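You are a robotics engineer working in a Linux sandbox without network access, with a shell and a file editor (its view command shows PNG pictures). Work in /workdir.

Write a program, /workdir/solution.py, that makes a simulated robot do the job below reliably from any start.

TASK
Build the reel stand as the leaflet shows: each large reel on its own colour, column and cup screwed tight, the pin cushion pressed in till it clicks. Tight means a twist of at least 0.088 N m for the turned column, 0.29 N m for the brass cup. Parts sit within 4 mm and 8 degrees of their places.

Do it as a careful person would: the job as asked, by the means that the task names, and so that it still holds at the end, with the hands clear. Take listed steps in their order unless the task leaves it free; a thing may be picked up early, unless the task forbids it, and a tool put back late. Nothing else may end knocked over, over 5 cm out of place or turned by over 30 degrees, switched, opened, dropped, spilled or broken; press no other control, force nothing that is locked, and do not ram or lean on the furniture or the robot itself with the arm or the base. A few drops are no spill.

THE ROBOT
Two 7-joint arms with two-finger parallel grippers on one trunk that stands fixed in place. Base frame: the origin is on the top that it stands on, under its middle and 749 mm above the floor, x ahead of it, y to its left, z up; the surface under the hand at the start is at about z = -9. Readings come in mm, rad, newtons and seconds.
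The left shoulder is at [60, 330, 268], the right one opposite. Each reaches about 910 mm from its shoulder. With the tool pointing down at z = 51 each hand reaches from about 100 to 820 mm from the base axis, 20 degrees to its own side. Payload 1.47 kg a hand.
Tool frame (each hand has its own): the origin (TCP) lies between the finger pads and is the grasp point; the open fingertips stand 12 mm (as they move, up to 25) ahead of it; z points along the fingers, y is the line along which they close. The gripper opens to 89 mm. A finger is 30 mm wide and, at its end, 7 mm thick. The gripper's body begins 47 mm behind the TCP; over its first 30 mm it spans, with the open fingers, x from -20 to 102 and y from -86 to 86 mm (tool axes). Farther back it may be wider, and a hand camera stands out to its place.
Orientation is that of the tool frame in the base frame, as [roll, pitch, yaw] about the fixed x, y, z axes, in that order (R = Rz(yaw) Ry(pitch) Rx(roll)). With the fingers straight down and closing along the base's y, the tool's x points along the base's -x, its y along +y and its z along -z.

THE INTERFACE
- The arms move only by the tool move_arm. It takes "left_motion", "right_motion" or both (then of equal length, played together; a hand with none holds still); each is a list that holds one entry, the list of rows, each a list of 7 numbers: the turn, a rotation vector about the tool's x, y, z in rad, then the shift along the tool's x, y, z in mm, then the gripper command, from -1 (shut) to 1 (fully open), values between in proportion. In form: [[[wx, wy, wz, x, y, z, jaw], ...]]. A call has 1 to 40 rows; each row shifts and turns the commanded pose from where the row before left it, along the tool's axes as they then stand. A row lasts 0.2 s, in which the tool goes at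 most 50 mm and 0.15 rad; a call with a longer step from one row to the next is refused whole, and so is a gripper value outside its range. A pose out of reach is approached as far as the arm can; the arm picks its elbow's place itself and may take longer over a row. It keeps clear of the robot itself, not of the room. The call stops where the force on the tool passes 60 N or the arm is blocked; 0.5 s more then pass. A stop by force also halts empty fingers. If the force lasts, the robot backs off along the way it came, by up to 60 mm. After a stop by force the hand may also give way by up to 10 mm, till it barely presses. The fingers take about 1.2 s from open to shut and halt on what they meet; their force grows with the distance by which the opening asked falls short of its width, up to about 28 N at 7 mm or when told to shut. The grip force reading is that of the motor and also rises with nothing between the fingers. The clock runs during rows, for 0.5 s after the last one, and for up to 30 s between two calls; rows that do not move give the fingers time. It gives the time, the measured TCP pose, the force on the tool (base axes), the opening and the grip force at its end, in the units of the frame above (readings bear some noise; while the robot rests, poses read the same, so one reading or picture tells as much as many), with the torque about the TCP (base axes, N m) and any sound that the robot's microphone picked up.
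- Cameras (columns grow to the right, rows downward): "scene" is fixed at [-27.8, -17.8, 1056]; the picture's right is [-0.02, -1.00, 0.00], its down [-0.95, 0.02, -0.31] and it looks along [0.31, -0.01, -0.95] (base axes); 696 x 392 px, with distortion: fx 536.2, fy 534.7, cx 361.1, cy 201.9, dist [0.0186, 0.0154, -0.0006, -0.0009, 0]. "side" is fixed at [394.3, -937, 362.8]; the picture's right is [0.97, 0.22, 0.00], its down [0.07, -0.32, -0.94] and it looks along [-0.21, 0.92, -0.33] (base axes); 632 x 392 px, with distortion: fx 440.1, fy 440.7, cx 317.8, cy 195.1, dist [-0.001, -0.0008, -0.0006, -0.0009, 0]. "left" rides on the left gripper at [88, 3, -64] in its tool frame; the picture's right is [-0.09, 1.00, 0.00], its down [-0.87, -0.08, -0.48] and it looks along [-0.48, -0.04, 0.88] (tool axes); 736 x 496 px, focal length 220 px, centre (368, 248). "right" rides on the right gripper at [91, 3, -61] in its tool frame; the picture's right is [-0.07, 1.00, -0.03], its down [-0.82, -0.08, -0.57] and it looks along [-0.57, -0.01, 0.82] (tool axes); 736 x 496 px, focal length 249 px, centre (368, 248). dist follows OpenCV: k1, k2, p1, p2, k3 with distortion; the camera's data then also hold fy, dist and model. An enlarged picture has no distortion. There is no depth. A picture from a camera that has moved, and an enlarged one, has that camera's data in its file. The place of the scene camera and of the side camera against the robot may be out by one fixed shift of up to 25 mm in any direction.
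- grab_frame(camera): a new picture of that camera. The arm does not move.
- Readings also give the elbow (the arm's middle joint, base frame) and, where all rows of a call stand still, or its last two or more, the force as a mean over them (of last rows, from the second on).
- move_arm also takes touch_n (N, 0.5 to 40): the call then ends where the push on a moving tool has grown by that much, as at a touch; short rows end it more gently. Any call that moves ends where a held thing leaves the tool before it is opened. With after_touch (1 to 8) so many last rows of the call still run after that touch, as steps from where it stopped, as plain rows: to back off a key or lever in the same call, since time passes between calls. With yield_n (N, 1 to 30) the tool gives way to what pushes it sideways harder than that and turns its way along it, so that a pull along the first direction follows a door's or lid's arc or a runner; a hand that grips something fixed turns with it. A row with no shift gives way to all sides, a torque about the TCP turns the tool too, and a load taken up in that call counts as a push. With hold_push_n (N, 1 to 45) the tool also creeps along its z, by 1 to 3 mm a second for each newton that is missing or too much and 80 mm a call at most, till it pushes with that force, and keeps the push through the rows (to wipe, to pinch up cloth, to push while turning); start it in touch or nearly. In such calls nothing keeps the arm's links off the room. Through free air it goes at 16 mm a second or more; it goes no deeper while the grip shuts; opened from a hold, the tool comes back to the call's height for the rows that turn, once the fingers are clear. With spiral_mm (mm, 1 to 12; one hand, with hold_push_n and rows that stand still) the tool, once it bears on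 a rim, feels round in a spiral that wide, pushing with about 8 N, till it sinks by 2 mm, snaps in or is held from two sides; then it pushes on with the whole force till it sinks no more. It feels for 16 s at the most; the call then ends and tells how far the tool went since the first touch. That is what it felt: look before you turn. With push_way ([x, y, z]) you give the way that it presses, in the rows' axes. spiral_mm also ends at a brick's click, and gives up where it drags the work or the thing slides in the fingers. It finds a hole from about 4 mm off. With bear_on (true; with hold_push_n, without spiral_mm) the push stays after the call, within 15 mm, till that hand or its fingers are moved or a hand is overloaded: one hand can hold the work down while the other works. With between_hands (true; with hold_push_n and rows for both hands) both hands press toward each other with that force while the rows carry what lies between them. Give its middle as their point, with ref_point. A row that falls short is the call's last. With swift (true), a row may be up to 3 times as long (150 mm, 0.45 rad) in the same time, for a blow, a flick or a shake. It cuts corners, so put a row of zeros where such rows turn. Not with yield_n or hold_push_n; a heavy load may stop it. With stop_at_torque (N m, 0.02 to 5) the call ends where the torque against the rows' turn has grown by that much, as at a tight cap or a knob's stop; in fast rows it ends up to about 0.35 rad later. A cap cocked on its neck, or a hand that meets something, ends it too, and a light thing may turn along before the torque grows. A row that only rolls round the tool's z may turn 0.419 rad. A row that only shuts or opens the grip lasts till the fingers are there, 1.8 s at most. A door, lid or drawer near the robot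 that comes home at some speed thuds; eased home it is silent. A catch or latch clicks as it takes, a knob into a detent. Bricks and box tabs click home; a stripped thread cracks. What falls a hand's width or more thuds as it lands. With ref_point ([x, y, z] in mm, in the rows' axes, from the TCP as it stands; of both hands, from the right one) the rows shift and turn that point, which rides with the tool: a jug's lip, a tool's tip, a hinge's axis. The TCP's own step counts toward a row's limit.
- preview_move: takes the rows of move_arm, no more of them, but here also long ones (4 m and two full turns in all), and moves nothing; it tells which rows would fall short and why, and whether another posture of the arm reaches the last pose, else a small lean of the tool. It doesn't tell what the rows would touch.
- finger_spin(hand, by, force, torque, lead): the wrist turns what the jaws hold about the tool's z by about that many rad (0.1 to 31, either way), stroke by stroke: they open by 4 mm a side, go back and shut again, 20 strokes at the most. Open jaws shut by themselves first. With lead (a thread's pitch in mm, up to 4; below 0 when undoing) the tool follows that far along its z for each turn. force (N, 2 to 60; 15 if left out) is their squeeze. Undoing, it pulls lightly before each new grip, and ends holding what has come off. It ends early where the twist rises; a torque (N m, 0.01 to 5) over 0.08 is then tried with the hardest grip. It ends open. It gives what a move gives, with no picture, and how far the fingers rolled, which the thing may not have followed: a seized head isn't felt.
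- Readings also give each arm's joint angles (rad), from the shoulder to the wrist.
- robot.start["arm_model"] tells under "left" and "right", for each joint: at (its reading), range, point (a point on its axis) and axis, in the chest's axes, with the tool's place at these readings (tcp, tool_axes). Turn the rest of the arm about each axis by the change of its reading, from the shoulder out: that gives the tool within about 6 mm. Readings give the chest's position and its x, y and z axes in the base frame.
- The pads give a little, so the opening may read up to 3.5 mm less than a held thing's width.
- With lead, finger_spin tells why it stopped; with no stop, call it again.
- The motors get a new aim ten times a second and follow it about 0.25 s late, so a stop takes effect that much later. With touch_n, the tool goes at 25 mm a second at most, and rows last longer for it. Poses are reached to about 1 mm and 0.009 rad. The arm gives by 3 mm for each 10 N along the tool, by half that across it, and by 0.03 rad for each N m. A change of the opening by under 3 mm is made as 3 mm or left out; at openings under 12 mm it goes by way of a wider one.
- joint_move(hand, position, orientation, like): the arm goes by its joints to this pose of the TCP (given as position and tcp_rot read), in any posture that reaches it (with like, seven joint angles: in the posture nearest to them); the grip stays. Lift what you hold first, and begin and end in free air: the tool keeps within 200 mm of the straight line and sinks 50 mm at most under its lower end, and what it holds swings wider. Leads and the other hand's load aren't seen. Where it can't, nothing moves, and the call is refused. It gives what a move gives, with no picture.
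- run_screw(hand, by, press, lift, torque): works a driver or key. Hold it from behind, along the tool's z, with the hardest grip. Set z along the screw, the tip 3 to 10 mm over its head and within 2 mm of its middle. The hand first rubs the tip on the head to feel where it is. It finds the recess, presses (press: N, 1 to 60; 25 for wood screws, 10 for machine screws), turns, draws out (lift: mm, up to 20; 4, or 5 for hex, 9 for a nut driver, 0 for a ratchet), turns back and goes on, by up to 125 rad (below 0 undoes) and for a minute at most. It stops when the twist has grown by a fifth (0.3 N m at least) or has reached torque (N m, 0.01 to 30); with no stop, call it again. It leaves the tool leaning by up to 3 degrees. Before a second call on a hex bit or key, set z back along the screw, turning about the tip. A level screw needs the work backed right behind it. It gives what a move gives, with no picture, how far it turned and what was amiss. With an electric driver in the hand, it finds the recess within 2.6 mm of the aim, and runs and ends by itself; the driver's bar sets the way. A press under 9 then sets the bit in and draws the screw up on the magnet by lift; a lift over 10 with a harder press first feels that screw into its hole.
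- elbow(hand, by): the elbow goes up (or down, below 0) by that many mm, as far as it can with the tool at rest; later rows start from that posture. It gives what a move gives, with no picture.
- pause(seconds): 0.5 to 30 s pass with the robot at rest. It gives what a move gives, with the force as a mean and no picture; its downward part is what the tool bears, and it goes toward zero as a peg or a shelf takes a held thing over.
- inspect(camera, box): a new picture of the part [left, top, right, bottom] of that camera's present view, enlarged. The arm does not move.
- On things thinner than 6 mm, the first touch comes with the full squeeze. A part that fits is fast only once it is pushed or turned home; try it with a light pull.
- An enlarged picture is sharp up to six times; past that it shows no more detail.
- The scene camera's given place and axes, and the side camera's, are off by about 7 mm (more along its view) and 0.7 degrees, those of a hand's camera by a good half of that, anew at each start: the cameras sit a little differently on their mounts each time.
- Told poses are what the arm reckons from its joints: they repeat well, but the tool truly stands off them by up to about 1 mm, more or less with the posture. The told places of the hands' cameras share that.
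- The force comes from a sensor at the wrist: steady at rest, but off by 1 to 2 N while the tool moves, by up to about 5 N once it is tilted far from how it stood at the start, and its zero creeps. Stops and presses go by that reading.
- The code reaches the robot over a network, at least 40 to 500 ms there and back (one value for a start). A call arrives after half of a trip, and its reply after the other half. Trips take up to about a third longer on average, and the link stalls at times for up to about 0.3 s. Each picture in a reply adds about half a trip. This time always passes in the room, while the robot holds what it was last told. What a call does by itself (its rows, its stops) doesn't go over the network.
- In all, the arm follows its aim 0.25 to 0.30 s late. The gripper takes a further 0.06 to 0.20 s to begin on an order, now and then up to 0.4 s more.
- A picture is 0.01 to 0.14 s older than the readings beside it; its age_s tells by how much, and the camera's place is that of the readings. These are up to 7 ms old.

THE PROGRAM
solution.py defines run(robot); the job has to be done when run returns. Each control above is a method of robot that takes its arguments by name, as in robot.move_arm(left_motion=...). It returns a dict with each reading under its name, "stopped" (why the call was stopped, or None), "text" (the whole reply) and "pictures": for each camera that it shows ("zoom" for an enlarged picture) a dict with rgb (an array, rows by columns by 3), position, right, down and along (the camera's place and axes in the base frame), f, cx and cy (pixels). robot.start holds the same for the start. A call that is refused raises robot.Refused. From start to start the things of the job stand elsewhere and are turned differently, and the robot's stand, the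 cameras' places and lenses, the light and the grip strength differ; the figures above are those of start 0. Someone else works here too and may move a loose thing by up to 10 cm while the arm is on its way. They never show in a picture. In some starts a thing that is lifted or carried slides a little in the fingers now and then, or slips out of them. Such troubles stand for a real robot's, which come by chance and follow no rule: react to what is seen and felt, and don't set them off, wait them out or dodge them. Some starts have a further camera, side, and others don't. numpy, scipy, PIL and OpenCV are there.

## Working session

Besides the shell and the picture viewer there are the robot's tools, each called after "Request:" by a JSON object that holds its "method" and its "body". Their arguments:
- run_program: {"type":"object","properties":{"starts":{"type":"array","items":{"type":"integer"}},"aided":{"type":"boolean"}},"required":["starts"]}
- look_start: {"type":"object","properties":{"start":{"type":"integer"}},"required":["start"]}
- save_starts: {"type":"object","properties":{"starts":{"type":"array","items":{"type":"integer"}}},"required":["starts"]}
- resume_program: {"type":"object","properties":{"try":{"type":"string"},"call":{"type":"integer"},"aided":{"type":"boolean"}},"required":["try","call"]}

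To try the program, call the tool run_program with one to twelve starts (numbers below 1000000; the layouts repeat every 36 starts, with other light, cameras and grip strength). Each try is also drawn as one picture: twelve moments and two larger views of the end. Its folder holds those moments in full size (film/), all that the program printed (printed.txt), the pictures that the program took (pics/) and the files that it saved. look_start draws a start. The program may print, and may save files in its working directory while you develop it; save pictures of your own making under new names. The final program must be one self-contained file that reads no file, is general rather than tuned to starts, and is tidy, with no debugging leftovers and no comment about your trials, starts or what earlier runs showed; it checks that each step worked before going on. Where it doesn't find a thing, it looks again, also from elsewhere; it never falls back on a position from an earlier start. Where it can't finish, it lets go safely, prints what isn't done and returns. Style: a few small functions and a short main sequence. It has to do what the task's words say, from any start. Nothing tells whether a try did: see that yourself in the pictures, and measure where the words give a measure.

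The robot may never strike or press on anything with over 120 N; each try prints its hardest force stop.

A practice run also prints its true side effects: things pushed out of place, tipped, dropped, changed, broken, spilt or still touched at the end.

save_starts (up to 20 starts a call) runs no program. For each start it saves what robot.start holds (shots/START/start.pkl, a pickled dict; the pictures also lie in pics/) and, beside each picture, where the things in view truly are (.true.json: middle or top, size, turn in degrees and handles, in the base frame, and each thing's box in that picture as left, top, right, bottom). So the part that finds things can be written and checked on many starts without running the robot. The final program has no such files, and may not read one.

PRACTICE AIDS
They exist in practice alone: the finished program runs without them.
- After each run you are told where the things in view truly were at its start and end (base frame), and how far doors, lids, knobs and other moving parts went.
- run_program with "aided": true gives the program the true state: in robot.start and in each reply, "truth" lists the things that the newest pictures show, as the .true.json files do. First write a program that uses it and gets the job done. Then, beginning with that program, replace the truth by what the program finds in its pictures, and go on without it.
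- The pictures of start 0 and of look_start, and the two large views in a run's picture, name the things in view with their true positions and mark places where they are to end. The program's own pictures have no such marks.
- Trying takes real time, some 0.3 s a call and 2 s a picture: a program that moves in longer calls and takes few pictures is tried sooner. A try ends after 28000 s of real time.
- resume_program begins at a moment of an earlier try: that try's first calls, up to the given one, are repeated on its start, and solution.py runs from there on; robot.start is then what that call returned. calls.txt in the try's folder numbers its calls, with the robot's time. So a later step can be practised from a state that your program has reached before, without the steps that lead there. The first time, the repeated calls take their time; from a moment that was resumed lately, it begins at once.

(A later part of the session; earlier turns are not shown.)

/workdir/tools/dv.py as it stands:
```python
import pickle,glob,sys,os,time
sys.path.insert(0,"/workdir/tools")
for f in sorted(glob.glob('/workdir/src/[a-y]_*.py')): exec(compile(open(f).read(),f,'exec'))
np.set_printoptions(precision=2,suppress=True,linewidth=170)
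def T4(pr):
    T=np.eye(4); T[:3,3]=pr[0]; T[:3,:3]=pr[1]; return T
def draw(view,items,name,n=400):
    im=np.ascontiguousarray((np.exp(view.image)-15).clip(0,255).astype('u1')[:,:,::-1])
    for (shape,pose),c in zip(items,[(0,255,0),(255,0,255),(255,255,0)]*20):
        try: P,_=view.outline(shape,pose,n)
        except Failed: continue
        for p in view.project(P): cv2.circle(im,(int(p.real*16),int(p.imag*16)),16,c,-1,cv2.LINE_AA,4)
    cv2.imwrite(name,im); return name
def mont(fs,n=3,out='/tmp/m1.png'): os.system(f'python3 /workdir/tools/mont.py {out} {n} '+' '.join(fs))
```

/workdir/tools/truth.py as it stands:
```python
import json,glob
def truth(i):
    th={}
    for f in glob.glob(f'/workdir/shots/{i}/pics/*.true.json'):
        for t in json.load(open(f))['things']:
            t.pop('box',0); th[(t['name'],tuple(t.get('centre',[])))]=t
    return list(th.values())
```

```bash
cd /workdir && cat src/d_arm.py src/e_bench.py
```

```text
# ---------------------------------------------------------------- arms

TIP = 24.5  # how far the fingertips stand ahead of the tool point
HOVER = shift(z=70)


class Link:
    """Passes calls on to the robot, and keeps its newest readings and all that it has told."""

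    def __init__(self, robot):
        self.robot, self.readings, self.told = robot, dict(robot.start), []

    def __call__(self, control, **arguments):
        try:
            reply = getattr(self.robot, control)(**arguments)
        except self.robot.Refused as refusal:
            raise Failed(f"{control} was refused: {refusal}") from None
        self.readings.update(reply)
        self.told.append(reply["text"])
        return reply


class Arm:
    def __init__(self, link, name):
        self.link, self.name, self.side = link, name, 1 if name == "left" else -1
        self.model = {key: np.array(value, float) for key, value in link.readings["arm_model"][name].items()}
        self.chest = np.array(link.readings["chest position"])
        self.gap, self.mount = self.read("opening"), np.eye(4)
        self.camera = View(link("grab_frame", camera=name)["pictures"][name], self.mount)
        self.lens = inv(self.pose) @ self.camera.told
        self.home = pointing((270, self.side * 350, 500), pi)
        self.load = self.hold = None  # the part in the fingers, and its pose in the tool frame

    def read(self, name):
        return np.array(self.link.readings[f"{self.name}_{name}"], float)

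    @property
    def pose(self):
        return nudge([*self.read("position"), *Rotation.from_euler("xyz", self.read("tcp_rot")).as_rotvec()])

    def outward(self, point):
        return bearing(point[:2] - self.model["point"][0, :2])

    def roll_left(self):
        """How far the wrist can still roll on about the tool's z."""
        return 2.8 - self.read("joint angles")[6] * self.model["axis"][6] @ self.model["tool_axes"][2]

    def chain(self, joints):
        """The tool's pose, and a point and the axis of each joint, at these joint angles."""
        model, pose, points, axes = self.model, shift(*self.chest), [], []
        turns = Rotation.from_rotvec(model["axis"] * (joints - model["at"])[:, None]).as_matrix()
        for point, axis, rotation in zip(model["point"], model["axis"], turns):
            points.append(apply(pose, point))
            axes.append(pose[:3, :3] @ axis)
            pose[:3, :3] = pose[:3, :3] @ rotation
            pose[:3, 3] = points[-1] - pose[:3, :3] @ point
        pose[:3] = np.c_[pose[:3, :3] @ model["tool_axes"].T, apply(pose, model["tcp"])]
        return pose, np.array(points), np.array(axes)

    def solve(self, goal):
        """Joint angles for a pose, with the elbow up and every joint off its limits; else None."""
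        sense, outward = self.model["axis"][0, 2], self.outward(apply(goal, [0, 0, -200]))
        joints = np.array([sense * outward, 0, 0, 2.2, 0, 0.8, -sense * wrap(bearing(goal[:, 0]) - outward)])
        for _ in range(25):
            pose, points, axes = self.chain(joints)
            error = np.r_[place(goal) - place(pose), 300 * rotvec(goal @ inv(pose))]
            if norm(error) < 0.3:
                joints[6] = wrap(joints[6])
                low, high = self.model["range"].T
                return joints if min(*(joints - low), *(high - joints)) > 0.08 else None
            rates = np.c_[np.cross(axes, place(pose) - points), 300 * axes].T * [1, 1, 0, 1, 1, 1, 1]
            step = rates.T @ np.linalg.solve(rates @ rates.T + 25 * np.eye(6), error)
            joints = joints + step / max(1, 2 * abs(step).max())
        return None

    def limbs(self, joints):
        """Centres of balls, of some 55 mm radius, along the arm from the shoulder to the gripper."""
        pose, points, axes = self.chain(joints)
        housings = [points[joint] + aside * axes[joint] for joint in (1, 3) for aside in (-55, 55)]
        return np.vstack([housings, subdivide([*points, apply(pose, [0, 0, -60])], 60)])

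    def hull(self, gap):
        """Points on the hand, in the tool frame."""
        half = gap / 2
        finger = np.vstack([box((-15, 15), (half, half + 7), (11, TIP), 7),
                            box((-15, 15), (half, half + 13), (-20, 11), 9),
                            box((-17, 17), (half, half + 20), (-32, -20), 12),
                            box((-17, 17), (0, half + 35), (-47, -32), 16),
                            box((-25, 25), (0, half + 46), (-130, -47), 18)])
        camera = apply(self.lens, box((-16, 16), (-16, 16), (-32, 2), 12))
        return np.vstack([finger, finger * [1, -1, 1], camera, box((-56, -30), (-17, 17), (-125, -85), 18)])

    def play(self, rows, **options):
        """Runs rows of (turn, shift). Tells whether a touch or twist that was asked for ended them."""
        rows = [[*map(float, row), float(np.clip(self.gap / 44.5 - 1, -1, 1))] for row in rows]
        for first in range(0, len(rows), 40):
            reply = self.link("move_arm", **{f"{self.name}_motion": [rows[first:first + 40]]}, **options)
            stop = reply["stopped"]
            if stop and (not options or "left the tool" in stop):
                raise Failed(stop)
            if stop:
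                return True
        return False

    def move(self, goal, step=35.0, **options):
        """Goes straight to a pose, by so many mm a row at most."""
        change = inv(self.pose) @ goal
        spin = rotvec(change)
        count = int(max(norm(place(change)) / step, norm(spin) / 0.13)) + 1
        return self.play([np.r_[spin, apply(turn(*(-spin * row / count)), place(change))] / count
                          for row in range(count)], **options)

    def swing(self, joints):
        goal = self.chain(joints)[0]
        angles = Rotation.from_matrix(goal[:3, :3]).as_euler("xyz")
        stop = self.link("joint_move", hand=self.name, position=place(goal).tolist(),
                         orientation=angles.tolist(), like=joints.tolist())["stopped"]
        if stop:
            raise Failed(stop)

    def grip(self, gap):
        self.gap = gap
        self.play(np.zeros((1, 6)))

    def press(self, force, rows=6, spin=0.0, **options):
        """Pushes straight down, rolling by `spin` in each row."""
        return self.play([[0, 0, spin, 0, 0, 0]] * rows, hold_push_n=force,
                         push_way=(-self.pose[2, :3]).tolist(), **options)

    def look(self, shape, pose, margin, past_load=True):
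        """An enlarged view of where a shape is expected."""
        self.camera.told = self.pose @ self.lens
        pixels, size = self.camera.project(apply(pose, shape.rims(margin))), self.camera.size
        across, down = np.clip(pixels.real, 0, size.real), np.clip(pixels.imag, 0, size.imag)
        corners = [int(edge) for edge in (across.min(), down.min(), across.max(), down.max())]
        view = View(self.link("inspect", camera=self.name, box=corners)["pictures"]["zoom"], self.mount)
        pads = [(x, side * (self.read("opening") / 2 + 6), 0) for x in (-10, -3, 3, 10) for side in (-1, 1)]
        view.hand.append((copies(turned((6.5, -45), (6.5, TIP)), pads), self.pose))
        if self.load and past_load:
            view.hand.append((self.load.shape, self.pose @ self.hold))
        return view



# ---------------------------------------------------------------- the bench

@dataclass(eq=False)
class Thing:
    name: str
    shape: Shape
    host: str = None  # what it goes on
    seat: tuple = (0, 0, 0)  # where its foot belongs on the stand
    waist: float = 0  # the height on it down to which the fingers go
    depth: float = 0  # how far it sinks onto its host
    proud: float = 0  # how much of that is left for screwing or pressing
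    tilts: tuple = (0,)  # the ways it can come to rest
    pose: np.ndarray = None
    marks: Shape = None  # what to look for, where that is not its shape

    @property
    def height(self):
        return self.shape.rims()[:, 2].max()

    def width(self, low, high):
        profile = subdivide(self.shape.bodies[0][1], 1)
        return 2 * profile[(profile[:, 1] > low) & (profile[:, 1] < high), 0].max()

    @property
    def middle(self):
        return apply(self.pose, [0, 0, self.height / 2])


DECKS = {"base": 18, "tier": 105}  # the heights of the stand's flat tops


def parts_list():
    """The parts in the leaflet's order."""
    rows = [("column", COLUMN, "base", [(0, 0, 18)], (57, 13, 4), (pi / 2, 0)),
            ("large reel", LARGE, "base", SPOTS, (20, 36, 0), (0, pi / 2)),
            ("tier", TIER, "base", [(0, 0, 90)], (17.5, 38, 0), (0,)),
            ("cup", CUP, "tier", [(0, 0, 118)], (15, 10, 4), (0, 1.05, pi / 2, pi)),
            ("pin", PIN, "tier", HOLES + [0, 0, 78], (22, 12, 0), (pi / 2,)),
            ("small reel", SMALL, "tier", HOLES + [0, 0, 90], (14, 32, 0), (0, pi / 2)),
            ("cushion", CUSHION, "cup", [(0, 0, 140)], (11, 8, 1.5), (0, 0.95, pi / 2, pi))]
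    return [Thing(name, shape, host, seat, *sizes, tilts)
            for name, shape, host, seats, sizes, tilts in rows for seat in seats]


class Bench:
    """The arms, and what is known of the things in front of them."""

    def __init__(self, robot):
        self.link = Link(robot)
        self.arms = [Arm(self.link, name) for name in ("left", "right")]
        self.base, self.block = Thing("base", BASE), Thing("block", BLOCK)
        self.leaflet, self.feet = Thing("leaflet", LEAFLET), Thing("robot", ROBOT_FEET, pose=np.eye(4))
        self.scale, self.built, self.loose = 1.0, [self.base], parts_list()
        self.sized, self.surveys = False, 0
        self.misses, self.tried = [], []  # for the part at hand: places it was not at, and poses already tried

    @property
    def table(self):
        return self.base.pose[2, 3]

    def resize(self):
        """Gives the things the size that the base was found to have."""
        for thing in (self.base, self.block, *self.loose):
            thing.shape, thing.seat = thing.shape.moved(scale=self.scale), np.multiply(thing.seat, self.scale)
            thing.waist, thing.depth = thing.waist * self.scale, thing.depth * self.scale
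        self.block.marks, self.sized = FULL_BLOCK.moved(scale=self.scale), True

    def things(self, skip=()):
        return [thing for thing in (self.feet, self.leaflet, self.block, *self.built, *self.loose)
                if thing.pose is not None and thing not in skip]

    def other(self, arm):
        return self.arms[arm is self.arms[0]]

    def host(self, part):
        return next(thing for thing in self.built if thing.name == part.host)

    def seat(self, part):
        return self.base.pose @ shift(*part.seat)

    def set_stand(self, thing, pose):
        """Puts the stand where one of its parts was seen."""
        for each in self.built:
            each.pose = pose @ shift(*np.subtract(each.seat, thing.seat))

    def screens(self, point, but):
        return [(thing.shape, thing.pose) for thing in self.things([but]) if norm(thing.middle - point) < 120]

    def posts(self, skip=()):
        return np.vstack([thing.shape.posts(thing.pose) for thing in self.things(skip)])

    def clearance(self, points, skip=()):
        """Each point's distance from the nearest thing, up to 80 mm."""
        room, posts = np.full(len(points), 80.0), self.posts(skip)
        outside = posts[:, :3] - np.clip(posts[:, :3], points.min(0), points.max(0) + [0, 0, np.inf])
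        for x, y, top, radius in posts[norm(outside, axis=1) < posts[:, 3] + 80]:
            aside = np.hypot(points[:, 0] - x, points[:, 1] - y) - radius
            room = np.minimum(room, np.maximum(aside, points[:, 2] - top))
        return room


# ---------------------------------------------------------------- getting about

def stations(arm, start, end):
    """Joint angles on a way that changes the posture only over the table, not out to the side."""
    outward = arm.side * arm.model["axis"][0, 2]
    inner = [np.r_[outward * min(outward * joints[0], 0.12), joints[1:]] for joints in (start, end)]
    return [start, *np.linspace(*inner, int(abs(inner[1][0] - inner[0][0])) + 2), end]


def headroom(bench, arm, start, end):
    """How near the hand and its load come to anything between two poses, up to 20 mm."""
    ends = [arm.solve(start) if start[2, 3] > arm.pose[2, 3] else arm.read("joint angles"), arm.solve(end)]
    if any(joints is None for joints in ends):
        return -np.inf
    hand = arm.hull(arm.read("opening"))
    if arm.load:
        hand = np.vstack([hand, apply(arm.hold, arm.load.shape.rims())])
    return min(20, *(bench.clearance(apply(arm.chain(joints)[0], hand), [arm.load]).min()
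                     for joints in subdivide(stations(arm, *ends), 0.15)))


def glide(bench, arm, goal):
    """Takes the hand to a pose by the lowest way that is clear."""
    best = (0, None, None)
    for floor in (0, 160, 200, 240, 300, 400):
        ends = [shift(z=max(0, floor - pose[2, 3])) @ pose for pose in (arm.pose, goal)]
        best = max(best, (headroom(bench, arm, *ends), *ends), key=lambda way: way[0])
        if best[0] >= 20:
            break
    room, start, end = best
    if room <= 0:
        raise Failed("the hand has no clear way")
    if start[2, 3] > arm.pose[2, 3] + 1:
        arm.move(start)
    for joints in stations(arm, arm.read("joint angles"), arm.solve(end)):
        if abs(joints - arm.read("joint angles")).max() > 0.05:
            arm.swing(joints)
    arm.move(goal)


def park(bench, arm):
    if norm(place(arm.pose) - place(arm.home)) > 10:
        glide(bench, arm, arm.home)


def travel(bench, arm, goal):
    park(bench, bench.other(arm))
    glide(bench, arm, goal)


def hover(bench, arm, tool):
    bench.tried.append(tool)
    travel(bench, arm, HOVER @ tool)


def effort(bench, arm, tool, gap, part=None):
    """How awkward a pose is for an arm: infinite where it is out of reach or would hit something."""
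    hand = apply(tool, arm.hull(gap))
    if hand[:, 2].min() < bench.table + 0.3 or tool[2, 2] > -0.5:
        return np.inf
    room, joints = bench.clearance(hand, [part]).min(), arm.solve(tool)
    if room < 1 or joints is None or arm.solve(HOVER @ tool) is None:
        return np.inf
    limbs, other = arm.limbs(joints), bench.other(arm)
    apart = cdist(limbs, other.limbs(other.solve(other.home))).min() - 130
    if apart < 1 or bench.clearance(limbs[-6:-1], [part]).min() < 45:
        return np.inf
    extent = np.maximum(abs(hand).max(0), abs(limbs).max(0) + 55)[:2]
    beyond = extent - np.maximum(abs(place(tool)[:2]) + 50, (640, 450))  # there may be a wall
    again = sum(norm(place(old) - place(tool)) < 30 and norm(rotvec(inv(old) @ tool)) < 0.3 for old in bench.tried)
    return 5 * again + 12 / room + 60 / apart + 0.1 * joints[6] ** 2 + 0.1 * beyond.clip(0).sum()


def easiest(options, what):
    """Of (effort, choice) pairs, the choice of least effort."""
    cost, choice = min(options, key=lambda option: option[0])
    if cost == np.inf:
        raise Failed(f"no hand can get at {what}")
    return choice
```

```bash
cd /workdir && cat src/f_find.py
```

```text
# ---------------------------------------------------------------- finding things

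def overlook(bench):
    """Pictures of the whole table, from other places each time."""
    views, (ahead, aside, _) = [], circle(5, 30)[bench.surveys % 5] * (bench.surveys > 0)
    bench.surveys += 1
    for arm in bench.arms:
        arm.grip(89)
        for x, y, tilt, aim in ((330, 360, 0, 160), (400, 360, 0.35, 460), (400, 110, 0.35, 460), (310, 110, 0, 160)):
            travel(bench, arm, pointing((x - abs(ahead), arm.side * (y - abs(aside)), 400), pi, tilt))
            views.append(arm.look(BASE, shift(aim, arm.side * y * 1.15), 115))
    return views


def find_stand(bench, views, scales):
    """Finds the stand as far as it is built; its x axis is to point at the red spot."""
    chart = Chart(views, (60, -500), (640, 500), 3)
    known = bench.base.pose is not None
    level = shift(z=bench.table) @ turn(z=bearing(bench.base.pose[:, 0])) if known else shift(z=-5)
    shape = sum((thing.shape.moved(thing.seat) for thing in bench.built), Shape())
    rests = [level @ turn(z=yaw - pi / 5) for yaw in around(24, 2 * pi / 5)]
    (score, pose), scale = max(((search(chart, shape.moved(scale=scale), rests)[0], scale) for scale in scales),
                               key=lambda found: found[0][0])
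    if score < 0.25:
        raise Failed("the base is not to be seen")
    if not any(thing.name == "tier" for thing in bench.built):
        hues = [hue(views, apply(pose, (circle(12, 12) + spot) * scale * bench.scale)) for spot in SPOTS]
        pose = pose @ turn(z=around(5)[np.argmax(np.array(hues)[:, 0])])
    bench.set_stand(bench.base, pose)
    return scale


def find_leaflet(bench, views):
    rests = [shift(z=bench.table) @ turn(z=yaw) for yaw in np.arange(-0.24, 0.25, 0.02)]
    bench.leaflet.pose = search(Chart(views, (380, -620), (800, 620), 3), LEAFLET, rests)[0][1]


def circle_base(bench, arm):
    """Views of the base from several sides, each with the base's pose as seen from the camera."""
    sightings, shape = [], BASE.moved(scale=bench.scale)
    for spin, distance, tilt in ((0, 400, 0), (-1.1, 280, 0), (-2.2, 140, 0), (-1.3, 170, 0.4), (0, 170, -0.3),
                                 (1.3, 170, 0.4), (2.2, 140, 0)):
        pose = bench.base.pose
        tool = pointing(place(pose), arm.outward(place(pose)) + pi + spin, tilt) @ shift(z=-distance - 5)
        if effort(bench, arm, tool, 89) < np.inf:
            travel(bench, arm, tool)
            view = arm.look(shape, pose, 15)
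            pose = sweep(view, shape, pose, pose, (15, 15, 0, 0, 0, 0.06))
            pose, quality = fit(view, shape, pose, pose, (9, 9, 9, 0.03, 0.03, 0.1), 8)
            if quality < 0.7:
                raise Failed("the base is not where it was seen")
            sightings.append((view, inv(view.pose) @ pose))
            bench.base.pose = shift(*place(pose)[:2], bench.table) @ turn(z=bearing(pose[:, 0]))
    return sightings


def calibrate(bench):
    """Finds how the cameras sit on the hands, along with the base's place and size."""
    def misses(x):
        spots, mounts = apply(base(x), SPOTS * x[4]), x[5:].reshape(2, 6)
        rays = [unit(apply(inv(view.told @ nudge(mount)), spots)) - unit(apply(seen, SPOTS * bench.scale))
                for mount, own in zip(mounts, sightings) for view, seen in own]
        return np.r_[400 * np.ravel(rays), np.ravel(mounts / np.repeat([4, 0.007], 3))]

    def base(x):
        return bench.base.pose @ shift(*x[:3]) @ turn(z=x[3])

    sightings = [circle_base(bench, arm) for arm in bench.arms]
    best = least_squares(misses, np.r_[np.zeros(4), bench.scale, np.zeros(12)])
    if min(map(len, sightings)) < 3 or abs(best.fun[:-12]).max() > 3:
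        raise Failed("the views of the base do not agree")
    bench.base.pose, bench.scale = base(best.x), best.x[4]
    for arm, mount in zip(bench.arms, best.x[5:].reshape(2, 6)):
        arm.mount[:] = nudge(mount)


def resting(thing, tilt):
    """Poses of a thing that rests on a level at this tilt, with its middle over the origin."""
    pose = turn(y=tilt) @ shift(z=-thing.height / 2)
    points = apply(pose, thing.shape.rims())
    span = 2 * pi if 0 < tilt < pi else {"tier": pi / 2, "block": pi}.get(thing.name, 0)
    yaws = around(int(span * points[:, 0].max() / 3.5) + 1, span)
    return [shift(z=-points[:, 2].min()) @ turn(z=yaw) @ pose for yaw in yaws]


def guesses(bench, chart, thing, thorough):
    """Where the chart suggests that things of this kind lie; if thorough, in any way and also on the stand."""
    posts, poses = bench.posts(), []
    decks = [(DECKS[deck.name] * bench.scale, chart.covered(deck.shape.posts(deck.pose)))
             for deck in bench.built if deck.name in DECKS and thorough]
    for tilt, (height, area) in product(thing.tilts if thorough else thing.tilts[:1], [(0, True), *decks]):
        free = area & ~chart.covered(posts[posts[:, 2] > bench.table + height + 1])
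        rests = [shift(z=bench.table + height) @ rest for rest in resting(thing, tilt)]
        poses += [pose for _, pose in search(chart, thing.marks or thing.shape, rests, free, 2 if height else 12)]
    return poses


def rate(bench, views, thing, guess):
    """How well the pictures show a thing near a guessed pose, and the pose as fitted."""
    shape, middle = thing.marks or thing.shape, apply(guess, [0, 0, thing.height / 2])
    qualities = []
    for view in facing(views, middle):
        view.screens = bench.screens(middle, thing)
        if not qualities:
            guess = sweep(view, shape, guess, shift(*middle), (7, 7, 0, 0, 0, 0.06))
        pose, quality = fit(view, shape, guess, shift(*middle), (2, 2, 0, 0, 0, 0.05))
        if quality:
            guess = guess if qualities else pose
            qualities.append(quality)
    doubt = 0.2 * sum(norm(middle - miss) < 12 for miss in bench.misses)
    return np.mean(sorted(qualities)[-2:] or [0]) - doubt, guess


def find_kind(bench, views, chart, group, likely, thorough):
    """Gives the things of one kind the best of the places that were expected or that the chart suggests."""
    rated = [rate(bench, views, group[0], pose) for pose in likely + guesses(bench, chart, group[0], thorough)]
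    rated = [(quality + 0.1 * (index < len(likely)), pose) for index, (quality, pose) in enumerate(rated)]
    for thing in group:
        quality, pose = max(rated, key=lambda one: one[0], default=(0, None))
        if quality > 0.5:
            thing.pose = pose
            rated = [one for one in rated if norm(apply(one[1], [0, 0, thing.height / 2]) - thing.middle) > 15]


def find_parts(bench, views):
    """Looks for every loose thing; the striking kinds and the next part claim their places first."""
    chart, sought = Chart(views, (-60, -680), (680, 680), 1.5), bench.loose[0]
    things = [bench.block, *bench.loose]
    expected = [(thing.name, thing.pose) for thing in things if thing.pose is not None]
    expected.append((sought.name, bench.seat(sought)))
    for thing in things:
        thing.pose = None
    for name in dict.fromkeys(("tier", "block", sought.name, "cup", "cushion", "large reel", "small reel", "pin")):
        group, likely = [thing for thing in things if thing.name == name], [p for n, p in expected if n == name]
        if name == "pin" and bench.block.pose is not None:
            likely += [bench.block.pose @ shift(*slot * bench.scale) for slot in SLOTS]
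        if group:
            find_kind(bench, views, chart, group, likely, name == sought.name)


def share_out(bench, views):
    """Settles which large reel goes on which spot by colour; of like parts, the nearest goes first."""
    for name in ("large reel", "pin", "small reel"):
        group = [part for part in bench.loose if part.name == name]
        found = [replace(part) for part in group if part.pose is not None]
        found.sort(key=lambda one: norm(one.middle - place(bench.seat(group[0]))))
        pairs = zip(group, found)
        if found and name == "large reel":
            ring = circle(12, 10 * bench.scale)
            spots = [hue(views, apply(bench.seat(part), ring)) for part in group]
            reels = [hue(views, one.middle + ring + [0, 0, one.height / 2]) for one in found]
            pairs = [(group[i], found[j]) for i, j in zip(*linear_sum_assignment(cdist(spots, reels) ** 2))]
        for part in group:
            part.pose = None
        for part, one in pairs:
            part.pose = one.pose


def survey(bench):
    """Takes stock of the table; the first time, it also sizes the base and sets the cameras right."""
    views = overlook(bench)
    if not bench.sized:
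        bench.base.pose, bench.scale = None, 1.0
        bench.scale = find_stand(bench, views, np.arange(0.9, 1.11, 0.04))
        find_leaflet(bench, views)
        calibrate(bench)
        bench.resize()
    find_stand(bench, views, [1.0])
    deck = [thing for thing in bench.built if thing.name in DECKS][-1]
    bench.set_stand(deck, rate(bench, views, deck, deck.pose)[1])
    find_leaflet(bench, views)
    find_parts(bench, views)
    share_out(bench, views)


def locate(bench, arm, thing):
    """A close look at a thing that should be about where it was last seen. Gives its pose."""
    view, pivot = arm.look(thing.shape, thing.pose, 18), shift(*thing.middle)
    view.screens = bench.screens(thing.middle, thing)
    pose = sweep(view, thing.shape, thing.pose, pivot, (10, 10, 0, 0, 0, 0.1))
    pose, quality = fit(view, thing.shape, pose, pivot, (2, 2, 0, 0, 0, 0.05))
    if quality < 0.55:
        bench.misses.append(thing.middle)
        raise Failed(f"the {thing.name} is not where it was seen")
    return pose
```

```bash
cd /workdir && cat src/g_handle.py src/h_job.py dev/hooks.py
```

```text
# ---------------------------------------------------------------- handling

LEANS = (0, -0.15, 0.15, -0.3, 0.3, -0.45, -0.6, 0.6)
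FOOT_LEANS = (-pi / 2, pi / 2, pi)


def grasp(part, lean):
    """The tool's pose on a part, and the part's width there.

    `lean` is the angle from straight above the upright part. From a right angle on, the fingers
    keep to the foot and leave the top to the other hand.
    """
    if abs(lean) < 1:
        tool = shift(z=part.waist) @ turn(y=pi + lean) @ shift(10 * np.clip(lean / 0.3, -1, 1), 0, -TIP)
        return tool, part.width(part.waist, part.height)
    edge = part.waist - 4
    width = part.width(edge - 30, edge)
    if lean == pi:
        return shift(z=edge - TIP), width
    return shift(z=edge - 15) @ turn(y=pi + lean) @ shift(z=min(9, width / 2 - 0.8) - TIP), width


def placings(bench, arm, part, hold, gap):
    """The ways to bring a held part to its seat, as (effort, the part's turn on the seat)."""
    spins = [turn(z=spin) for spin in around(4 if part.name == "tier" else 20)]
    return [(effort(bench, arm, bench.seat(part) @ spin @ inv(hold), gap, part), spin) for spin in spins]


def onward_effort(bench, arm, part, lean):
    """What it takes to get a part from this grasp to its seat, if need be by setting it down between."""
    tool, width = grasp(part, lean)
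    if lean in FOOT_LEANS:
        return 60 if lean == pi / 2 else 20
    return 12 * abs(lean) + min(25, *(cost for cost, _ in placings(bench, arm, part, inv(tool), width + 10)))


def choose_grasp(bench, part):
    level = 0 if part.pose[2, 2] > 0.99 else bearing(part.pose[2])  # a spin with both fingers at one height
    options = []
    for arm, lean in product(bench.arms, LEANS + FOOT_LEANS):
        tool, width = grasp(part, lean)
        tools = [turn(z=level + spin) @ tool for spin in around(24)]
        costs = [effort(bench, arm, part.pose @ tool, width + 14, part) + 40 * abs((part.pose @ tool)[2, 1])
                 for tool in tools]
        cost = min(costs) + (onward_effort(bench, arm, part, lean) if min(costs) < np.inf else 0)
        options.append((cost, (arm, lean, tools[np.argmin(costs)], width)))
    return easiest(options, f"the {part.name}")


def take(arm, goal, width):
    """Feels its way to a pose with open fingers, and shuts them on something of this width."""
    arm.grip(width + 14)
    for step in (5, 2):
        arm.move(goal, step, touch_n=5)
        if norm(place(goal) - place(arm.pose)) > 3:
            raise Failed("the fingers were held up on their way")
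    arm.grip(0)
    if abs(arm.read("opening") - width) > 2 + 0.08 * width:
        arm.grip(width + 14)
        raise Failed("the fingers did not get hold")


def release(arm):
    if arm.load:
        arm.load.pose = arm.pose @ arm.hold
    arm.load = None
    arm.grip(arm.read("opening") + 10)


def pick_up(bench, part):
    """Lifts a part. Gives the arm that has it and the lean of its grasp."""
    arm, lean, tool, width = choose_grasp(bench, part)
    hover(bench, arm, part.pose @ tool)
    part.pose = locate(bench, arm, part)
    take(arm, part.pose @ tool, width)
    arm.load, arm.hold, part.pose = part, inv(arm.pose) @ part.pose, None
    arm.hold[1, 3] = 0
    arm.move(HOVER @ arm.pose, 12)
    return arm, lean


def hand_over(bench, giver, lean):
    """Passes a part that is held by its foot to the other hand, which takes it by the top."""
    part, taker, tilt = giver.load, bench.other(giver), abs(lean) / 2
    travel(bench, giver, pointing((320, 0, 170 + 80 * tilt), giver.side * pi / 2, tilt) @ turn(z=pi))
    tool, width = grasp(part, 0)
    goal = min((giver.pose @ giver.hold @ turn(z=spin) @ tool for spin in around(360)), key=lambda goal: goal[2, 0])
    glide(bench, taker, shift(y=taker.side * 80) @ goal @ shift(z=-70))
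    taker.move(goal @ shift(z=-70))
    take(taker, goal, width)
    release(giver)
    taker.load, taker.hold, part.pose = part, inv(tool), None
    giver.move(giver.pose @ shift(z=-50))
    giver.move(shift(y=giver.side * 100) @ giver.pose)
    return taker


def set_down(bench, arm):
    """Puts the held part on a free spot, upright if it is held by the top."""
    part, gap = arm.load, arm.read("opening") + 10
    tool = inv(arm.hold) if arm.hold[2, 2] < -0.5 else pointing((0, 0, 0), 0)
    points = apply(tool @ arm.hold, part.shape.rims())
    tool = shift(*-points.mean(0)[:2], -points[:, 2].min()) @ tool
    spots = box((180, 440), (-330, 330), (bench.table, bench.table), 12)[::2]
    room = np.minimum(bench.clearance(spots) - np.ptp(points, axis=0)[:2].max() / 2, 45)
    handy = np.min([norm(spots[:, :2] - each.model["point"][0, :2], axis=1) for each in bench.arms], 0)
    tools = [shift(*spot) @ turn(z=spin) @ tool
             for spot in spots[np.argsort(-room - 0.2 * handy.clip(0, 300))[:30:5]] for spin in around(8)]
    goal = easiest([(effort(bench, arm, tool, gap), tool) for tool in tools], "a free spot")
    hover(bench, arm, goal)
    arm.move(shift(z=-8) @ goal, 2, touch_n=3)
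    release(arm)
    arm.move(HOVER @ arm.pose, 12)


def fetch(bench, part):
    """Gets a part into a hand that can bring it to its seat."""
    for _ in range(3):
        arm, lean = pick_up(bench, part)
        if lean in (-pi / 2, pi):
            arm = hand_over(bench, arm, lean)
        if min(cost for cost, _ in placings(bench, arm, part, arm.hold, arm.read("opening") + 10)) < 25:
            return arm
        set_down(bench, arm)
    raise Failed(f"no hand can bring the {part.name} to its place")


def look_at_stand(bench, arm, part):
    host = bench.host(part)
    bench.set_stand(host, locate(bench, arm, host))


def insert(bench, arm):
    """Lowers the held part onto its seat, feeling round for the hole if it bears on the rim."""
    def short():
        return arm.pose[2, 3] - goal[2, 3] > part.proud + 3

    part = arm.load
    spin = easiest(placings(bench, arm, part, arm.hold, arm.read("opening") + 10), f"the {part.name}'s place")
    hover(bench, arm, bench.seat(part) @ spin @ inv(arm.hold))
    look_at_stand(bench, arm, part)
    goal = bench.seat(part) @ spin @ inv(arm.hold)
    for above in (12, 5):
        if arm.move(shift(z=part.depth + above) @ goal, 4, touch_n=5):
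            break
    else:
        arm.move(shift(z=-4) @ goal, 1.5, touch_n=5)
    if short():
        arm.press(8, 3, spiral_mm=4)
    if short():
        raise Failed(f"the {part.name} does not go home")
    release(arm)
    arm.move(HOVER @ arm.pose, 12)


def check_seated(bench, arm, part):
    look_at_stand(bench, arm, part)
    seat = bench.seat(part)
    view = arm.look(part.shape, seat, 18)
    view.screens = bench.screens(place(seat), part)
    pose = sweep(view, part.shape, seat, seat, (1, 1, 8, 0, 0, 0))
    pose, quality = fit(view, part.shape, pose, seat, (0.3, 0.3, 2, 0, 0, 0.05))
    if quality < 0.5 or norm(place(pose) - place(seat)) > 3.5:
        raise Failed(f"the {part.name} is not seen in its place")


# ---------------------------------------------------------------- fastening

TWISTS = {"column": (0.088, 0.25), "cup": (0.29, 0.39)}  # N m: what counts as tight, and what is aimed at


def reach_over(bench, part, tool, gap):
    """Brings the handier arm straight over a part on the stand. Gives it and its pose down on the part."""
    options = [(arm, pointing(place(bench.seat(part) @ tool), arm.outward(place(bench.base.pose)) + pi))
               for arm in bench.arms]
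    arm, goal = easiest([(effort(bench, arm, goal, gap, part) + norm(place(arm.pose) - place(goal)) / 100, (arm, goal))
                         for arm, goal in options], f"the {part.name}")
    hover(bench, arm, goal)
    look_at_stand(bench, arm, part)
    return arm, shift(*place(bench.seat(part) @ tool) - place(goal)) @ goal


def stroke(arm, zero, aim):
    """Turns the gripped part on till the wrist or the thread is at its end. Gives the most twist that it bore."""
    twists = [0]
    while arm.roll_left() > 0.3 and max(twists) < 0.04:
        if arm.press(4, int(arm.roll_left() / 0.15), 0.15, stop_at_torque=0.06):
            for count in range(24):
                arm.play([[0, 0, 0.02, 0, 0, 0]] * 2 + [[0] * 6] * 3, hold_push_n=8)
                twists.append(arm.read("ft_torque")[2] - zero)
                if max(twists) > aim or arm.roll_left() < 0 or count and max(twists) < 0.04:
                    break
    return max(twists)


def screw(bench, part):
    (tool, width), (tight, aim) = grasp(part, 0), TWISTS[part.name]
    arm, goal = reach_over(bench, part, tool, width + 14)
    goal = shift(z=part.proud) @ goal
    arm.grip(width + 14)
    for _ in range(8):
        back = arm.roll_left() - 5.5
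        arm.play([[0, 0, back / 16, 0, 0, 0]] * 16 + [[0] * 6] * 5)
        zero = arm.read("ft_torque")[2]
        take(arm, pointing(place(goal), bearing(-arm.pose[:, 0])), width)
        twist = stroke(arm, zero, aim)
        goal = arm.pose
        arm.grip(width + 14)
        if twist > tight + 0.03:
            arm.move(HOVER @ arm.pose, 12)
            return arm
    raise Failed(f"the {part.name} does not get tight")


def press_home(bench, part, told):
    """Presses on the part with shut fingers, harder each time, till it has clicked."""
    def clicked():
        return any("snap" in text or "click" in text for text in bench.link.told[told:])

    arm, goal = reach_over(bench, part, shift(z=part.height + TIP), 0)
    arm.grip(0)
    for force in (25, 45, 45):
        arm.move(shift(z=-4) @ goal, 3, touch_n=4)
        arm.press(force, 12)
        arm.move(HOVER @ goal, 12)
        if clicked():
            return arm
    raise Failed(f"the {part.name} does not click")


# ---------------------------------------------------------------- the job

def clear_hands(bench):
    """Frees both hands, puts down what they hold, and takes them out of the way."""
    for arm in bench.arms:
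        if arm.load is None or arm.read("opening") < 2:
            arm.load = None
            release(arm)
    for arm in sorted(bench.arms, key=lambda arm: (bool(arm.load), -abs(arm.pose[1, 3]))):
        if arm.pose[2, 3] < 400:
            arm.move(HOVER @ arm.pose if arm.pose[2, 2] < -0.8 else arm.pose @ shift(z=-70), 12)
        if arm.load:
            set_down(bench, arm)
        park(bench, arm)


def add_part(bench, part):
    """Puts the next part on the stand; after a mishap it takes stock and tries again."""
    told, bench.misses, bench.tried = len(bench.link.told), [], []
    for attempt in range(7):
        try:
            if attempt or part.pose is None:
                clear_hands(bench)
                survey(bench)
            if part.pose is None:
                raise Failed(f"the {part.name} is not to be seen")
            if norm(place(part.pose) - place(bench.seat(part))) > 8:
                arm = fetch(bench, part)
                insert(bench, arm)
            else:
                arm, _ = reach_over(bench, part, shift(z=130), 0)
            if part.name in TWISTS:
                arm = screw(bench, part)
            elif part.proud:
                arm = press_home(bench, part, told)
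            return check_seated(bench, arm, part)
        except Failed as mishap:
            print(f"{part.name}: {mishap}")
    raise Failed(f"the {part.name} could not be fitted")


def run(robot):
    bench = Bench(robot)
    try:
        for arm in bench.arms:
            arm.move(shift(min(0, 420 - arm.pose[0, 3]), 0, max(0, 410 - arm.pose[2, 3])) @ arm.pose)
        while bench.loose:
            add_part(bench, bench.loose[0])
            bench.built.append(bench.loose.pop(0))
            bench.set_stand(bench.base, bench.base.pose)
        print("The reel stand is built.")
    except Failed as reason:
        print(f"Stopped, as {reason}. Not done: {', '.join(part.name for part in bench.loose)}.")
    try:
        clear_hands(bench)
    except Failed as reason:
        print(f"The hands could not be cleared: {reason}.")


# ---- development hooks
import pickle, time, traceback, os
np.set_printoptions(precision=1, suppress=True, linewidth=200)
cv2.setNumThreads(1)
_log = open('log.txt', 'w', buffering=1); _S = dict(n=0, v=0, q=0, bench=None, view=None)
def LOG(*a): print(_S['n'], *a, file=_log)
def six(T): return np.r_[place(T), np.degrees(rotvec(T))]
def plain(items): return [((s.bodies, s.edges, s.discs), p) for s, p in items]
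def vd(v): return dict(v.__dict__, image=np.float16(v.image), hand=plain(v.hand), screens=plain(v.screens), mount=v.mount.copy(), fields={})
_call = Link.__call__
def call(self, control, **k):
    _S['n'] += 1
    r = _call(self, control, **k)
    if 'heard' in r['text']: LOG('   ', [l for l in r['text'].split('\n') if 'heard' in l])
    if 'short' in r['text'] or 'reach' in r['text']: LOG('   ', [l[:150] for l in r['text'].split('\n') if 'short' in l or 'reach' in l])
    if r['stopped'] or 'hold_push_n' in k:
        h = k.get('hand') or ('left' if 'left_motion' in k else 'right')
        LOG('     ', h[0], 'p', r[h + '_position'], 'j7', r[h + '_joint angles'][6], 'F', r[h + '_force'], 'Tz', r[h + '_ft_torque'][2], 'o', r[h + '_opening'],
            ('SPIRAL ' + ' '.join(l.split(':')[-1] for l in r['text'].split('\n') if 'since the first' in l)) if 'spiral_mm' in k else '', (r['stopped'] or '').replace('the force on the tool changed by as much as was asked', 'touch').split('):')[-1].split(';')[0][:40])
    return r
Link.__call__ = call
def TRUE(point, cam='scene'):
    b = _S['bench']
    if 'truth' not in b.link.robot.start: return ''
    _S['n'] += 1
    T = b.link.robot.grab_frame(camera=cam)['truth']
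    t = min(T, key=lambda t: norm(t['centre'] - point))
    return f"TRUE {t['name'][:12]} d {t['centre'] - point} tilt {t['tilt']}"
def wrapf(name, after=None, before=None):
    f = globals()[name]
    def g(*a, **k):
        pre = before(*a) if before else None
        try: r = f(*a, **k)
        except Failed as e:
            LOG('FAILED in', name, e, 'q %.2f' % _S['q'])
            if name in ('locate', 'check_hold', 'check_seated'): keep(name + '_bad')
            raise
        if after: after(r, pre, *a)
        return r
    globals()[name] = g
def keep(tag):
    v, shape, guess, pose = _S['view']
    pickle.dump(dict(view=vd(v), shape=plain([(shape, 0)])[0][0], guess=_S.get('guess'), pose=pose, q=_S['q']), open(f"v{_S['n']:04d}_{tag}.pkl", 'wb'))
def a_fit(r, pre, view, shape, guess, *a): _S['q'] = r[1]; _S['view'] = view, shape, guess, r[0]
wrapf('fit', a_fit)
wrapf('sweep', lambda r, pre, v, s, g, *a: _S.update(guess=g))
def a_over(r, pre, b): _S['views'] = r; _S['bench'] = b
wrapf('overlook', a_over)
wrapf('calibrate', lambda r, pre, b: LOG('calibrated', 's %.1f' % (180 * b.scale), six(b.base.pose), 'mount', *[six(arm.mount) for arm in b.arms], 'res %.2f' % abs(_S['ls'].fun[:-12]).max(), 'views', (len(_S['ls'].fun) - 12) / 15))
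def a_survey(r, pre, b):
    LOG('survey base', six(b.base.pose)[[0, 1, 5]], '; '.join(f'{t.name[:5]} ' + ('None' if t.pose is None else str(t.middle.round().astype(int)) + ('' if t.pose[2, 2] > .99 else 'T%d' % np.degrees(np.arccos(t.pose[2, 2].clip(-1, 1))))) for t in [b.block] + b.loose), 'cpu %.0f' % time.process_time())
    pickle.dump(dict(views=[vd(v) for v in _S['views']], base=b.base.pose, scale=b.scale, leaflet=b.leaflet.pose, built=len(b.built), before=pre, misses=b.misses, found=[t.pose for t in [b.block] + b.loose]), open(f'sv{b.surveys}.pkl', 'wb'))
wrapf('survey', a_survey, lambda b: [t.pose for t in [b.block] + b.loose])
def a_locate(r, pre, b, arm, t):
    LOG('   locate', t.name, arm.name[0], 'q %.2f' % _S['q'], 'at', place(r), 'moved', apply(r, [0, 0, t.height / 2])[:2] - t.middle[:2], '%.1f' % six(r @ inv(t.pose))[5]); keep('locate')
wrapf('locate', a_locate)
def check_hold(arm):
    """Looks how the part sits between the fingers, and allows for it if it has slid."""
    part, expected = arm.load, arm.pose @ arm.hold
    view, pivot = arm.look(part.shape, expected, 12, False), arm.pose @ shift(z=12)
    tight = fit(view, part.shape, expected, pivot, (0.5, 0.3, 0.5, 0, 0.01, 0)); _S['tight'] = (round(float(tight[1]), 2), place(inv(arm.pose) @ tight[0]) - place(arm.hold))
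    pose = sweep(view, part.shape, expected, pivot, (4, 0, 8, 0, 0.25, 0))
    pose, quality = fit(view, part.shape, pose, pivot, (1, 0.3, 1, 0, 0.03, 0))
def a_hold(r, pre, arm, *a):
    seen = inv(arm.pose) @ _S['view'][3]
    LOG('   hold', arm.load.name, 'q %.2f' % _S['q'], 'foot', place(seen) - place(pre), 'tilt', six(seen @ inv(pre))[3:], 'tight', *_S['tight'], 'o', arm.read('opening'), TRUE(apply(arm.pose @ pre, [0, 0, arm.load.height / 2]), arm.name), 'x', arm.pose[:3, 0]); keep('hold')
wrapf('check_hold', a_hold, lambda arm, *a: arm.hold.copy())
wrapf('choose_grasp', lambda r, pre, b, p: LOG('  grasp', p.name, r[0].name, 'lean %.2f' % r[1], 'at', p.middle))
wrapf('take', lambda r, pre, arm, goal, w: LOG('   took', arm.read('opening'), 'of %.1f' % w, 'off', place(inv(goal) @ arm.pose)))
wrapf('insert', lambda r, pre, b, arm: LOG('   inserted', place(pre.pose) - place(b.seat(pre))), lambda b, arm: arm.load)
def a_seated(r, pre, b, arm, p):
    LOG('   seated', p.name, 'q %.2f' % _S['q'], six(inv(b.seat(p)) @ _S['view'][3])[[0, 1, 2, 5]], TRUE(apply(b.seat(p), [0, 0, p.height / 2]), arm.name)); keep('seated')
wrapf('check_seated', a_seated)
wrapf('stroke', lambda r, pre, *a: LOG('   stroke twist', r))
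wrapf('add_part', None, lambda b, p: LOG('PART', p.name, 't', b.link.readings['time'], 'cpu %.0f' % time.process_time()))
for _n in ('set_down', 'hand_over', 'clear_hands', 'press_home', 'screw'): wrapf(_n, lambda r, pre, *a, n=_n: LOG('  done', n))
wrapf('look_at_stand', None, lambda b, arm, p: arm.load and check_hold(arm))
wrapf('linear_sum_assignment', lambda r, pre, c: LOG('   hues', (10 * c[r] ** .5), 'next', 10 * np.sort(c, 1)[:, 1:2].ravel() ** .5))
wrapf('glide'); wrapf('least_squares', lambda r, *a: _S.update(ls=r))
```

```bash
cd /workdir && ls tools dev data runs | head -150 && cat tools/tf tools/off.py tools/mk tools/ed.py tools/sv.py && ls tools/*.py | xargs wc -l
```

```text
data:
sv108.pkl
sv109.pkl
sv110.pkl
sv111.pkl
sv112.pkl
sv113.pkl
sv114.pkl
sv115.pkl
sv116.pkl
sv117.pkl
sv118.pkl
sv119.pkl
sv120.pkl

dev:
e1.py
e10.py
e2.py
e3.py
e4.py
e5.py
e6.py
e7.py
e8.py
e9.py
hooks.py
lib0.py

runs:
003_start0
004_start3
005_start3
007_start3
007_start60
008_start3
009_start39
009_start75
010_start39
011_start39
012_start39
013_start108
013_start109
013_start110
013_start111
013_start112
013_start113
013_start114
013_start115
013_start116
013_start117
013_start118
013_start119
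014_start111
015_start120
016_start0
017_start0
018_start0
019_start0
019_start3

tools:
dv.py
ed.py
mk
mont.py
mosaic.py
off.py
pr
sv.py
tf
tfind.py
truth.py
export OMP_NUM_THREADS=1 OPENBLAS_NUM_THREADS=1; cd /workdir; printf '%s\n' "$@" | xargs -P2 -n1 python3 tools/tfind.py | sort
# offline bench from saved survey data
exec(open('/workdir/tools/dv.py').read())
from truth import truth
KEY={'tier':'tier','block':'block','cup':'cup','large reel':'large','small reel':'small','cushion':'cushion','column':'column','pin':'brass pin'}
def mkview(d):
    v=View.__new__(View); v.__dict__.update(d); v.image=np.float32(v.image); v.screens=[]; v.fields={}; v.hand=[(Shape(*s),p) for s,p in d.get('hand',[])]; return v
def mkbench(D):
    b=Bench.__new__(Bench); b.base,b.block=Thing('base',BASE,pose=D['base']),Thing('block',BLOCK); b.leaflet=Thing('leaflet',LEAFLET,pose=D.get('leaflet')); b.feet=Thing('robot',ROBOT_FEET,pose=np.eye(4))
    b.scale=D['scale']; b.built=[b.base]; b.misses=[]; b.loose=parts_list(); b.resize(); return b
#!/bin/bash
cd /workdir; cat src/[a-y]_*.py "$@" > solution.py; cd /tmp && python3 -c "import sys; sys.path.insert(0,'/workdir'); import solution" ; wc -l /workdir/solution.py
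def sub(p,*pairs):
    p='/workdir/'+p; s=open(p).read()
    for a,b in zip(pairs[::2],pairs[1::2]):
        assert s.count(a)>=1,(p,a); s=s.replace(a,b)
    open(p,'w').write(s)
def fn(p,name,new):
    """replace a top-level def (or a method, if name starts with spaces)"""
    import re
    p='/workdir/'+p; s=open(p).read(); ind=name[:len(name)-len(name.lstrip())]
    a=s.index('\n'+ind+'def '+name.strip()+'(')+1
    m=re.compile(r'\n\n+(?= {0,%d}\S)'%len(ind)).search(s,a); b=m.start()+1 if m else len(s)
    if not new and m: b=m.end()
    open(p,'w').write(s[:a]+new.lstrip('\n')+s[b:])
exec(open('/workdir/tools/off.py').read())
fs=[]
for f in sys.argv[2:]:
    D=pickle.load(open(f,'rb')); v=mkview(D['view']); v.screens=[(Shape(*s),p) for s,p in D['view']['screens']]
    n=draw(v,[(Shape(*D['shape']),D['pose'])],'/tmp/'+f.split('start')[-1].replace('/','_')[:-4]+'_%.2f.png'%D['q'],250); fs.append(n)
mont(fs,int(sys.argv[1]))
  14 tools/dv.py
  13 tools/ed.py
  11 tools/mont.py
  15 tools/mosaic.py
   9 tools/off.py
   6 tools/sv.py
  24 tools/tfind.py
   7 tools/truth.py
  99 total
```

```bash
cd /workdir && cat tools/tfind.py tools/dv.py tools/truth.py tools/mont.py tools/mosaic.py; ls shots | tr '\n' ' '; ls runs/019_start3 | head -20; ls runs/019_start3/*.png
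```

```text
exec(open('/workdir/tools/off.py').read())
_fk,_rate=find_kind,rate
def rate(b,V,t,g): r=_rate(b,V,t,g); R.append(r); return r
def find_kind(b,V,ch,group,likely,th):
    R.clear(); _fk(b,V,ch,group,likely,th); name=group[0].name
    o=[];seen=[]
    for q,p in sorted(R,key=lambda r:-r[0]):
        m=apply(p,[0,0,group[0].height/2])
        if any(norm(m-x)<15 for x in seen): continue
        seen.append(m)
        if T:
            nt=min(T,key=lambda t:norm(m[:2]-t['centre'][:2])); d=norm(m[:2]-nt['centre'][:2])
            ok=KEY[name] in nt['name'] and d<4 or name in('cup','cushion') and d>25 and q>.75 or name=='block' and 'pin' in nt['name'] and d<22 or len(o)==len(group)
        else: ok=not th
        o.append('%.0f'%(100*q)+('' if ok else '(%d,%d,%d)'%tuple(m))+('L' if p[2,2]<.9 else ''))
        if len(o)>len(group): break
    out.append(name[:5]+' '+' '.join(o[:-1])+' > '+o[-1])
for f in sys.argv[1:]:
    D=pickle.load(open(f,'rb')); T=D.get('truth'); V=[mkview(d) for d in D['views']]; b=mkbench(D); out=[]; R=[]; t0=time.time()
    for _ in range(D.get('built',1)-1): b.built.append(b.loose.pop(0))
    b.set_stand(b.base,b.base.pose); b.misses=D.get('misses',[])
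    for t,p in zip([b.block]+b.loose,D.get('before',[])): t.pose=p
    if b.leaflet.pose is None: find_leaflet(b,V)
    find_parts(b,V); print(f[-13:-4],'%.0fs'%(time.time()-t0),' | '.join(out),flush=True)
import pickle,glob,sys,os,time
sys.path.insert(0,"/workdir/tools")
for f in sorted(glob.glob('/workdir/src/[a-y]_*.py')): exec(compile(open(f).read(),f,'exec'))
np.set_printoptions(precision=2,suppress=True,linewidth=170)
def T4(pr):
    T=np.eye(4); T[:3,3]=pr[0]; T[:3,:3]=pr[1]; return T
def draw(view,items,name,n=400):
    im=np.ascontiguousarray((np.exp(view.image)-15).clip(0,255).astype('u1')[:,:,::-1])
    for (shape,pose),c in zip(items,[(0,255,0),(255,0,255),(255,255,0)]*20):
        try: P,_=view.outline(shape,pose,n)
        except Failed: continue
        for p in view.project(P): cv2.circle(im,(int(p.real*16),int(p.imag*16)),16,c,-1,cv2.LINE_AA,4)
    cv2.imwrite(name,im); return name
def mont(fs,n=3,out='/tmp/m1.png'): os.system(f'python3 /workdir/tools/mont.py {out} {n} '+' '.join(fs))
import json,glob
def truth(i):
    th={}
    for f in glob.glob(f'/workdir/shots/{i}/pics/*.true.json'):
        for t in json.load(open(f))['things']:
            t.pop('box',0); th[(t['name'],tuple(t.get('centre',[])))]=t
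    return list(th.values())
import sys,cv2,numpy as np
out=sys.argv[1]; nc=int(sys.argv[2]); fs=sys.argv[3:]
ims=[cv2.imread(f) for f in fs]
W=max(i.shape[1] for i in ims);H=max(i.shape[0] for i in ims)
nr=(len(ims)+nc-1)//nc
M=np.zeros((nr*H,nc*W,3),np.uint8)
for k,i in enumerate(ims):
    i=i.copy(); cv2.putText(i,fs[k].split('/')[-1],(5,15),0,0.5,(255,0,255),1)
    M[k//nc*H:k//nc*H+i.shape[0],k%nc*W:k%nc*W+i.shape[1]]=i
if M.shape[1]>1600: M=cv2.resize(M,None,fx=1600/M.shape[1],fy=1600/M.shape[1],interpolation=cv2.INTER_AREA)
cv2.imwrite(out,M)
import sys,pickle,numpy as np,cv2
def rect(p,z,res=1.):
    X,Y=np.mgrid[760:-60:-res,750:-750:-res].astype(float)
    d=np.stack([X,Y,X*0+z],-1)-p['position']; w=np.maximum(d@p['along'],1)
    u=p['cx']+p['f']*(d@p['right'])/w; v=p['cy']+p['f']*(d@p['down'])/w
    im=cv2.remap(p['rgb'][:,:,::-1].copy(),u.astype('f4'),v.astype('f4'),1)
    ok=(u>0)&(v>0)&(u<p['rgb'].shape[1]-1)&(v<p['rgb'].shape[0]-1)
    return im,ok,np.linalg.norm(d[...,:2]+[120,0],axis=-1)
D=pickle.load(open(sys.argv[1]+'/data.pkl','rb'))
best=None
for p in D['survey']:
    im,ok,d=rect(p,float(sys.argv[2])); d[~ok]=1e9
    if best is None: best=d;M=im
    else: m=d<best; M[m]=im[m]; best[m]=d[m]
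cv2.imwrite('/tmp/o.png',M)
0 1 10 11 12 13 14 15 16 17 18 19 2 20 21 22 23 24 25 26 27 28 29 3 30 31 32 33 34 35 36 39 4 5 6 7 75 8 9 calls.txt
film
film.png
log.txt
pics
printed.txt
solution.py
sv1.pkl
v0099_locate.pkl
v0108_hold.pkl
v0125_hold.pkl
v0126_locate.pkl
v0135_locate.pkl
v0171_locate.pkl
v0173_seated.pkl
v0177_locate.pkl
v0187_hold.pkl
v0188_locate.pkl
v0194_locate.pkl
v0196_seated.pkl
runs/019_start3/film.png
```

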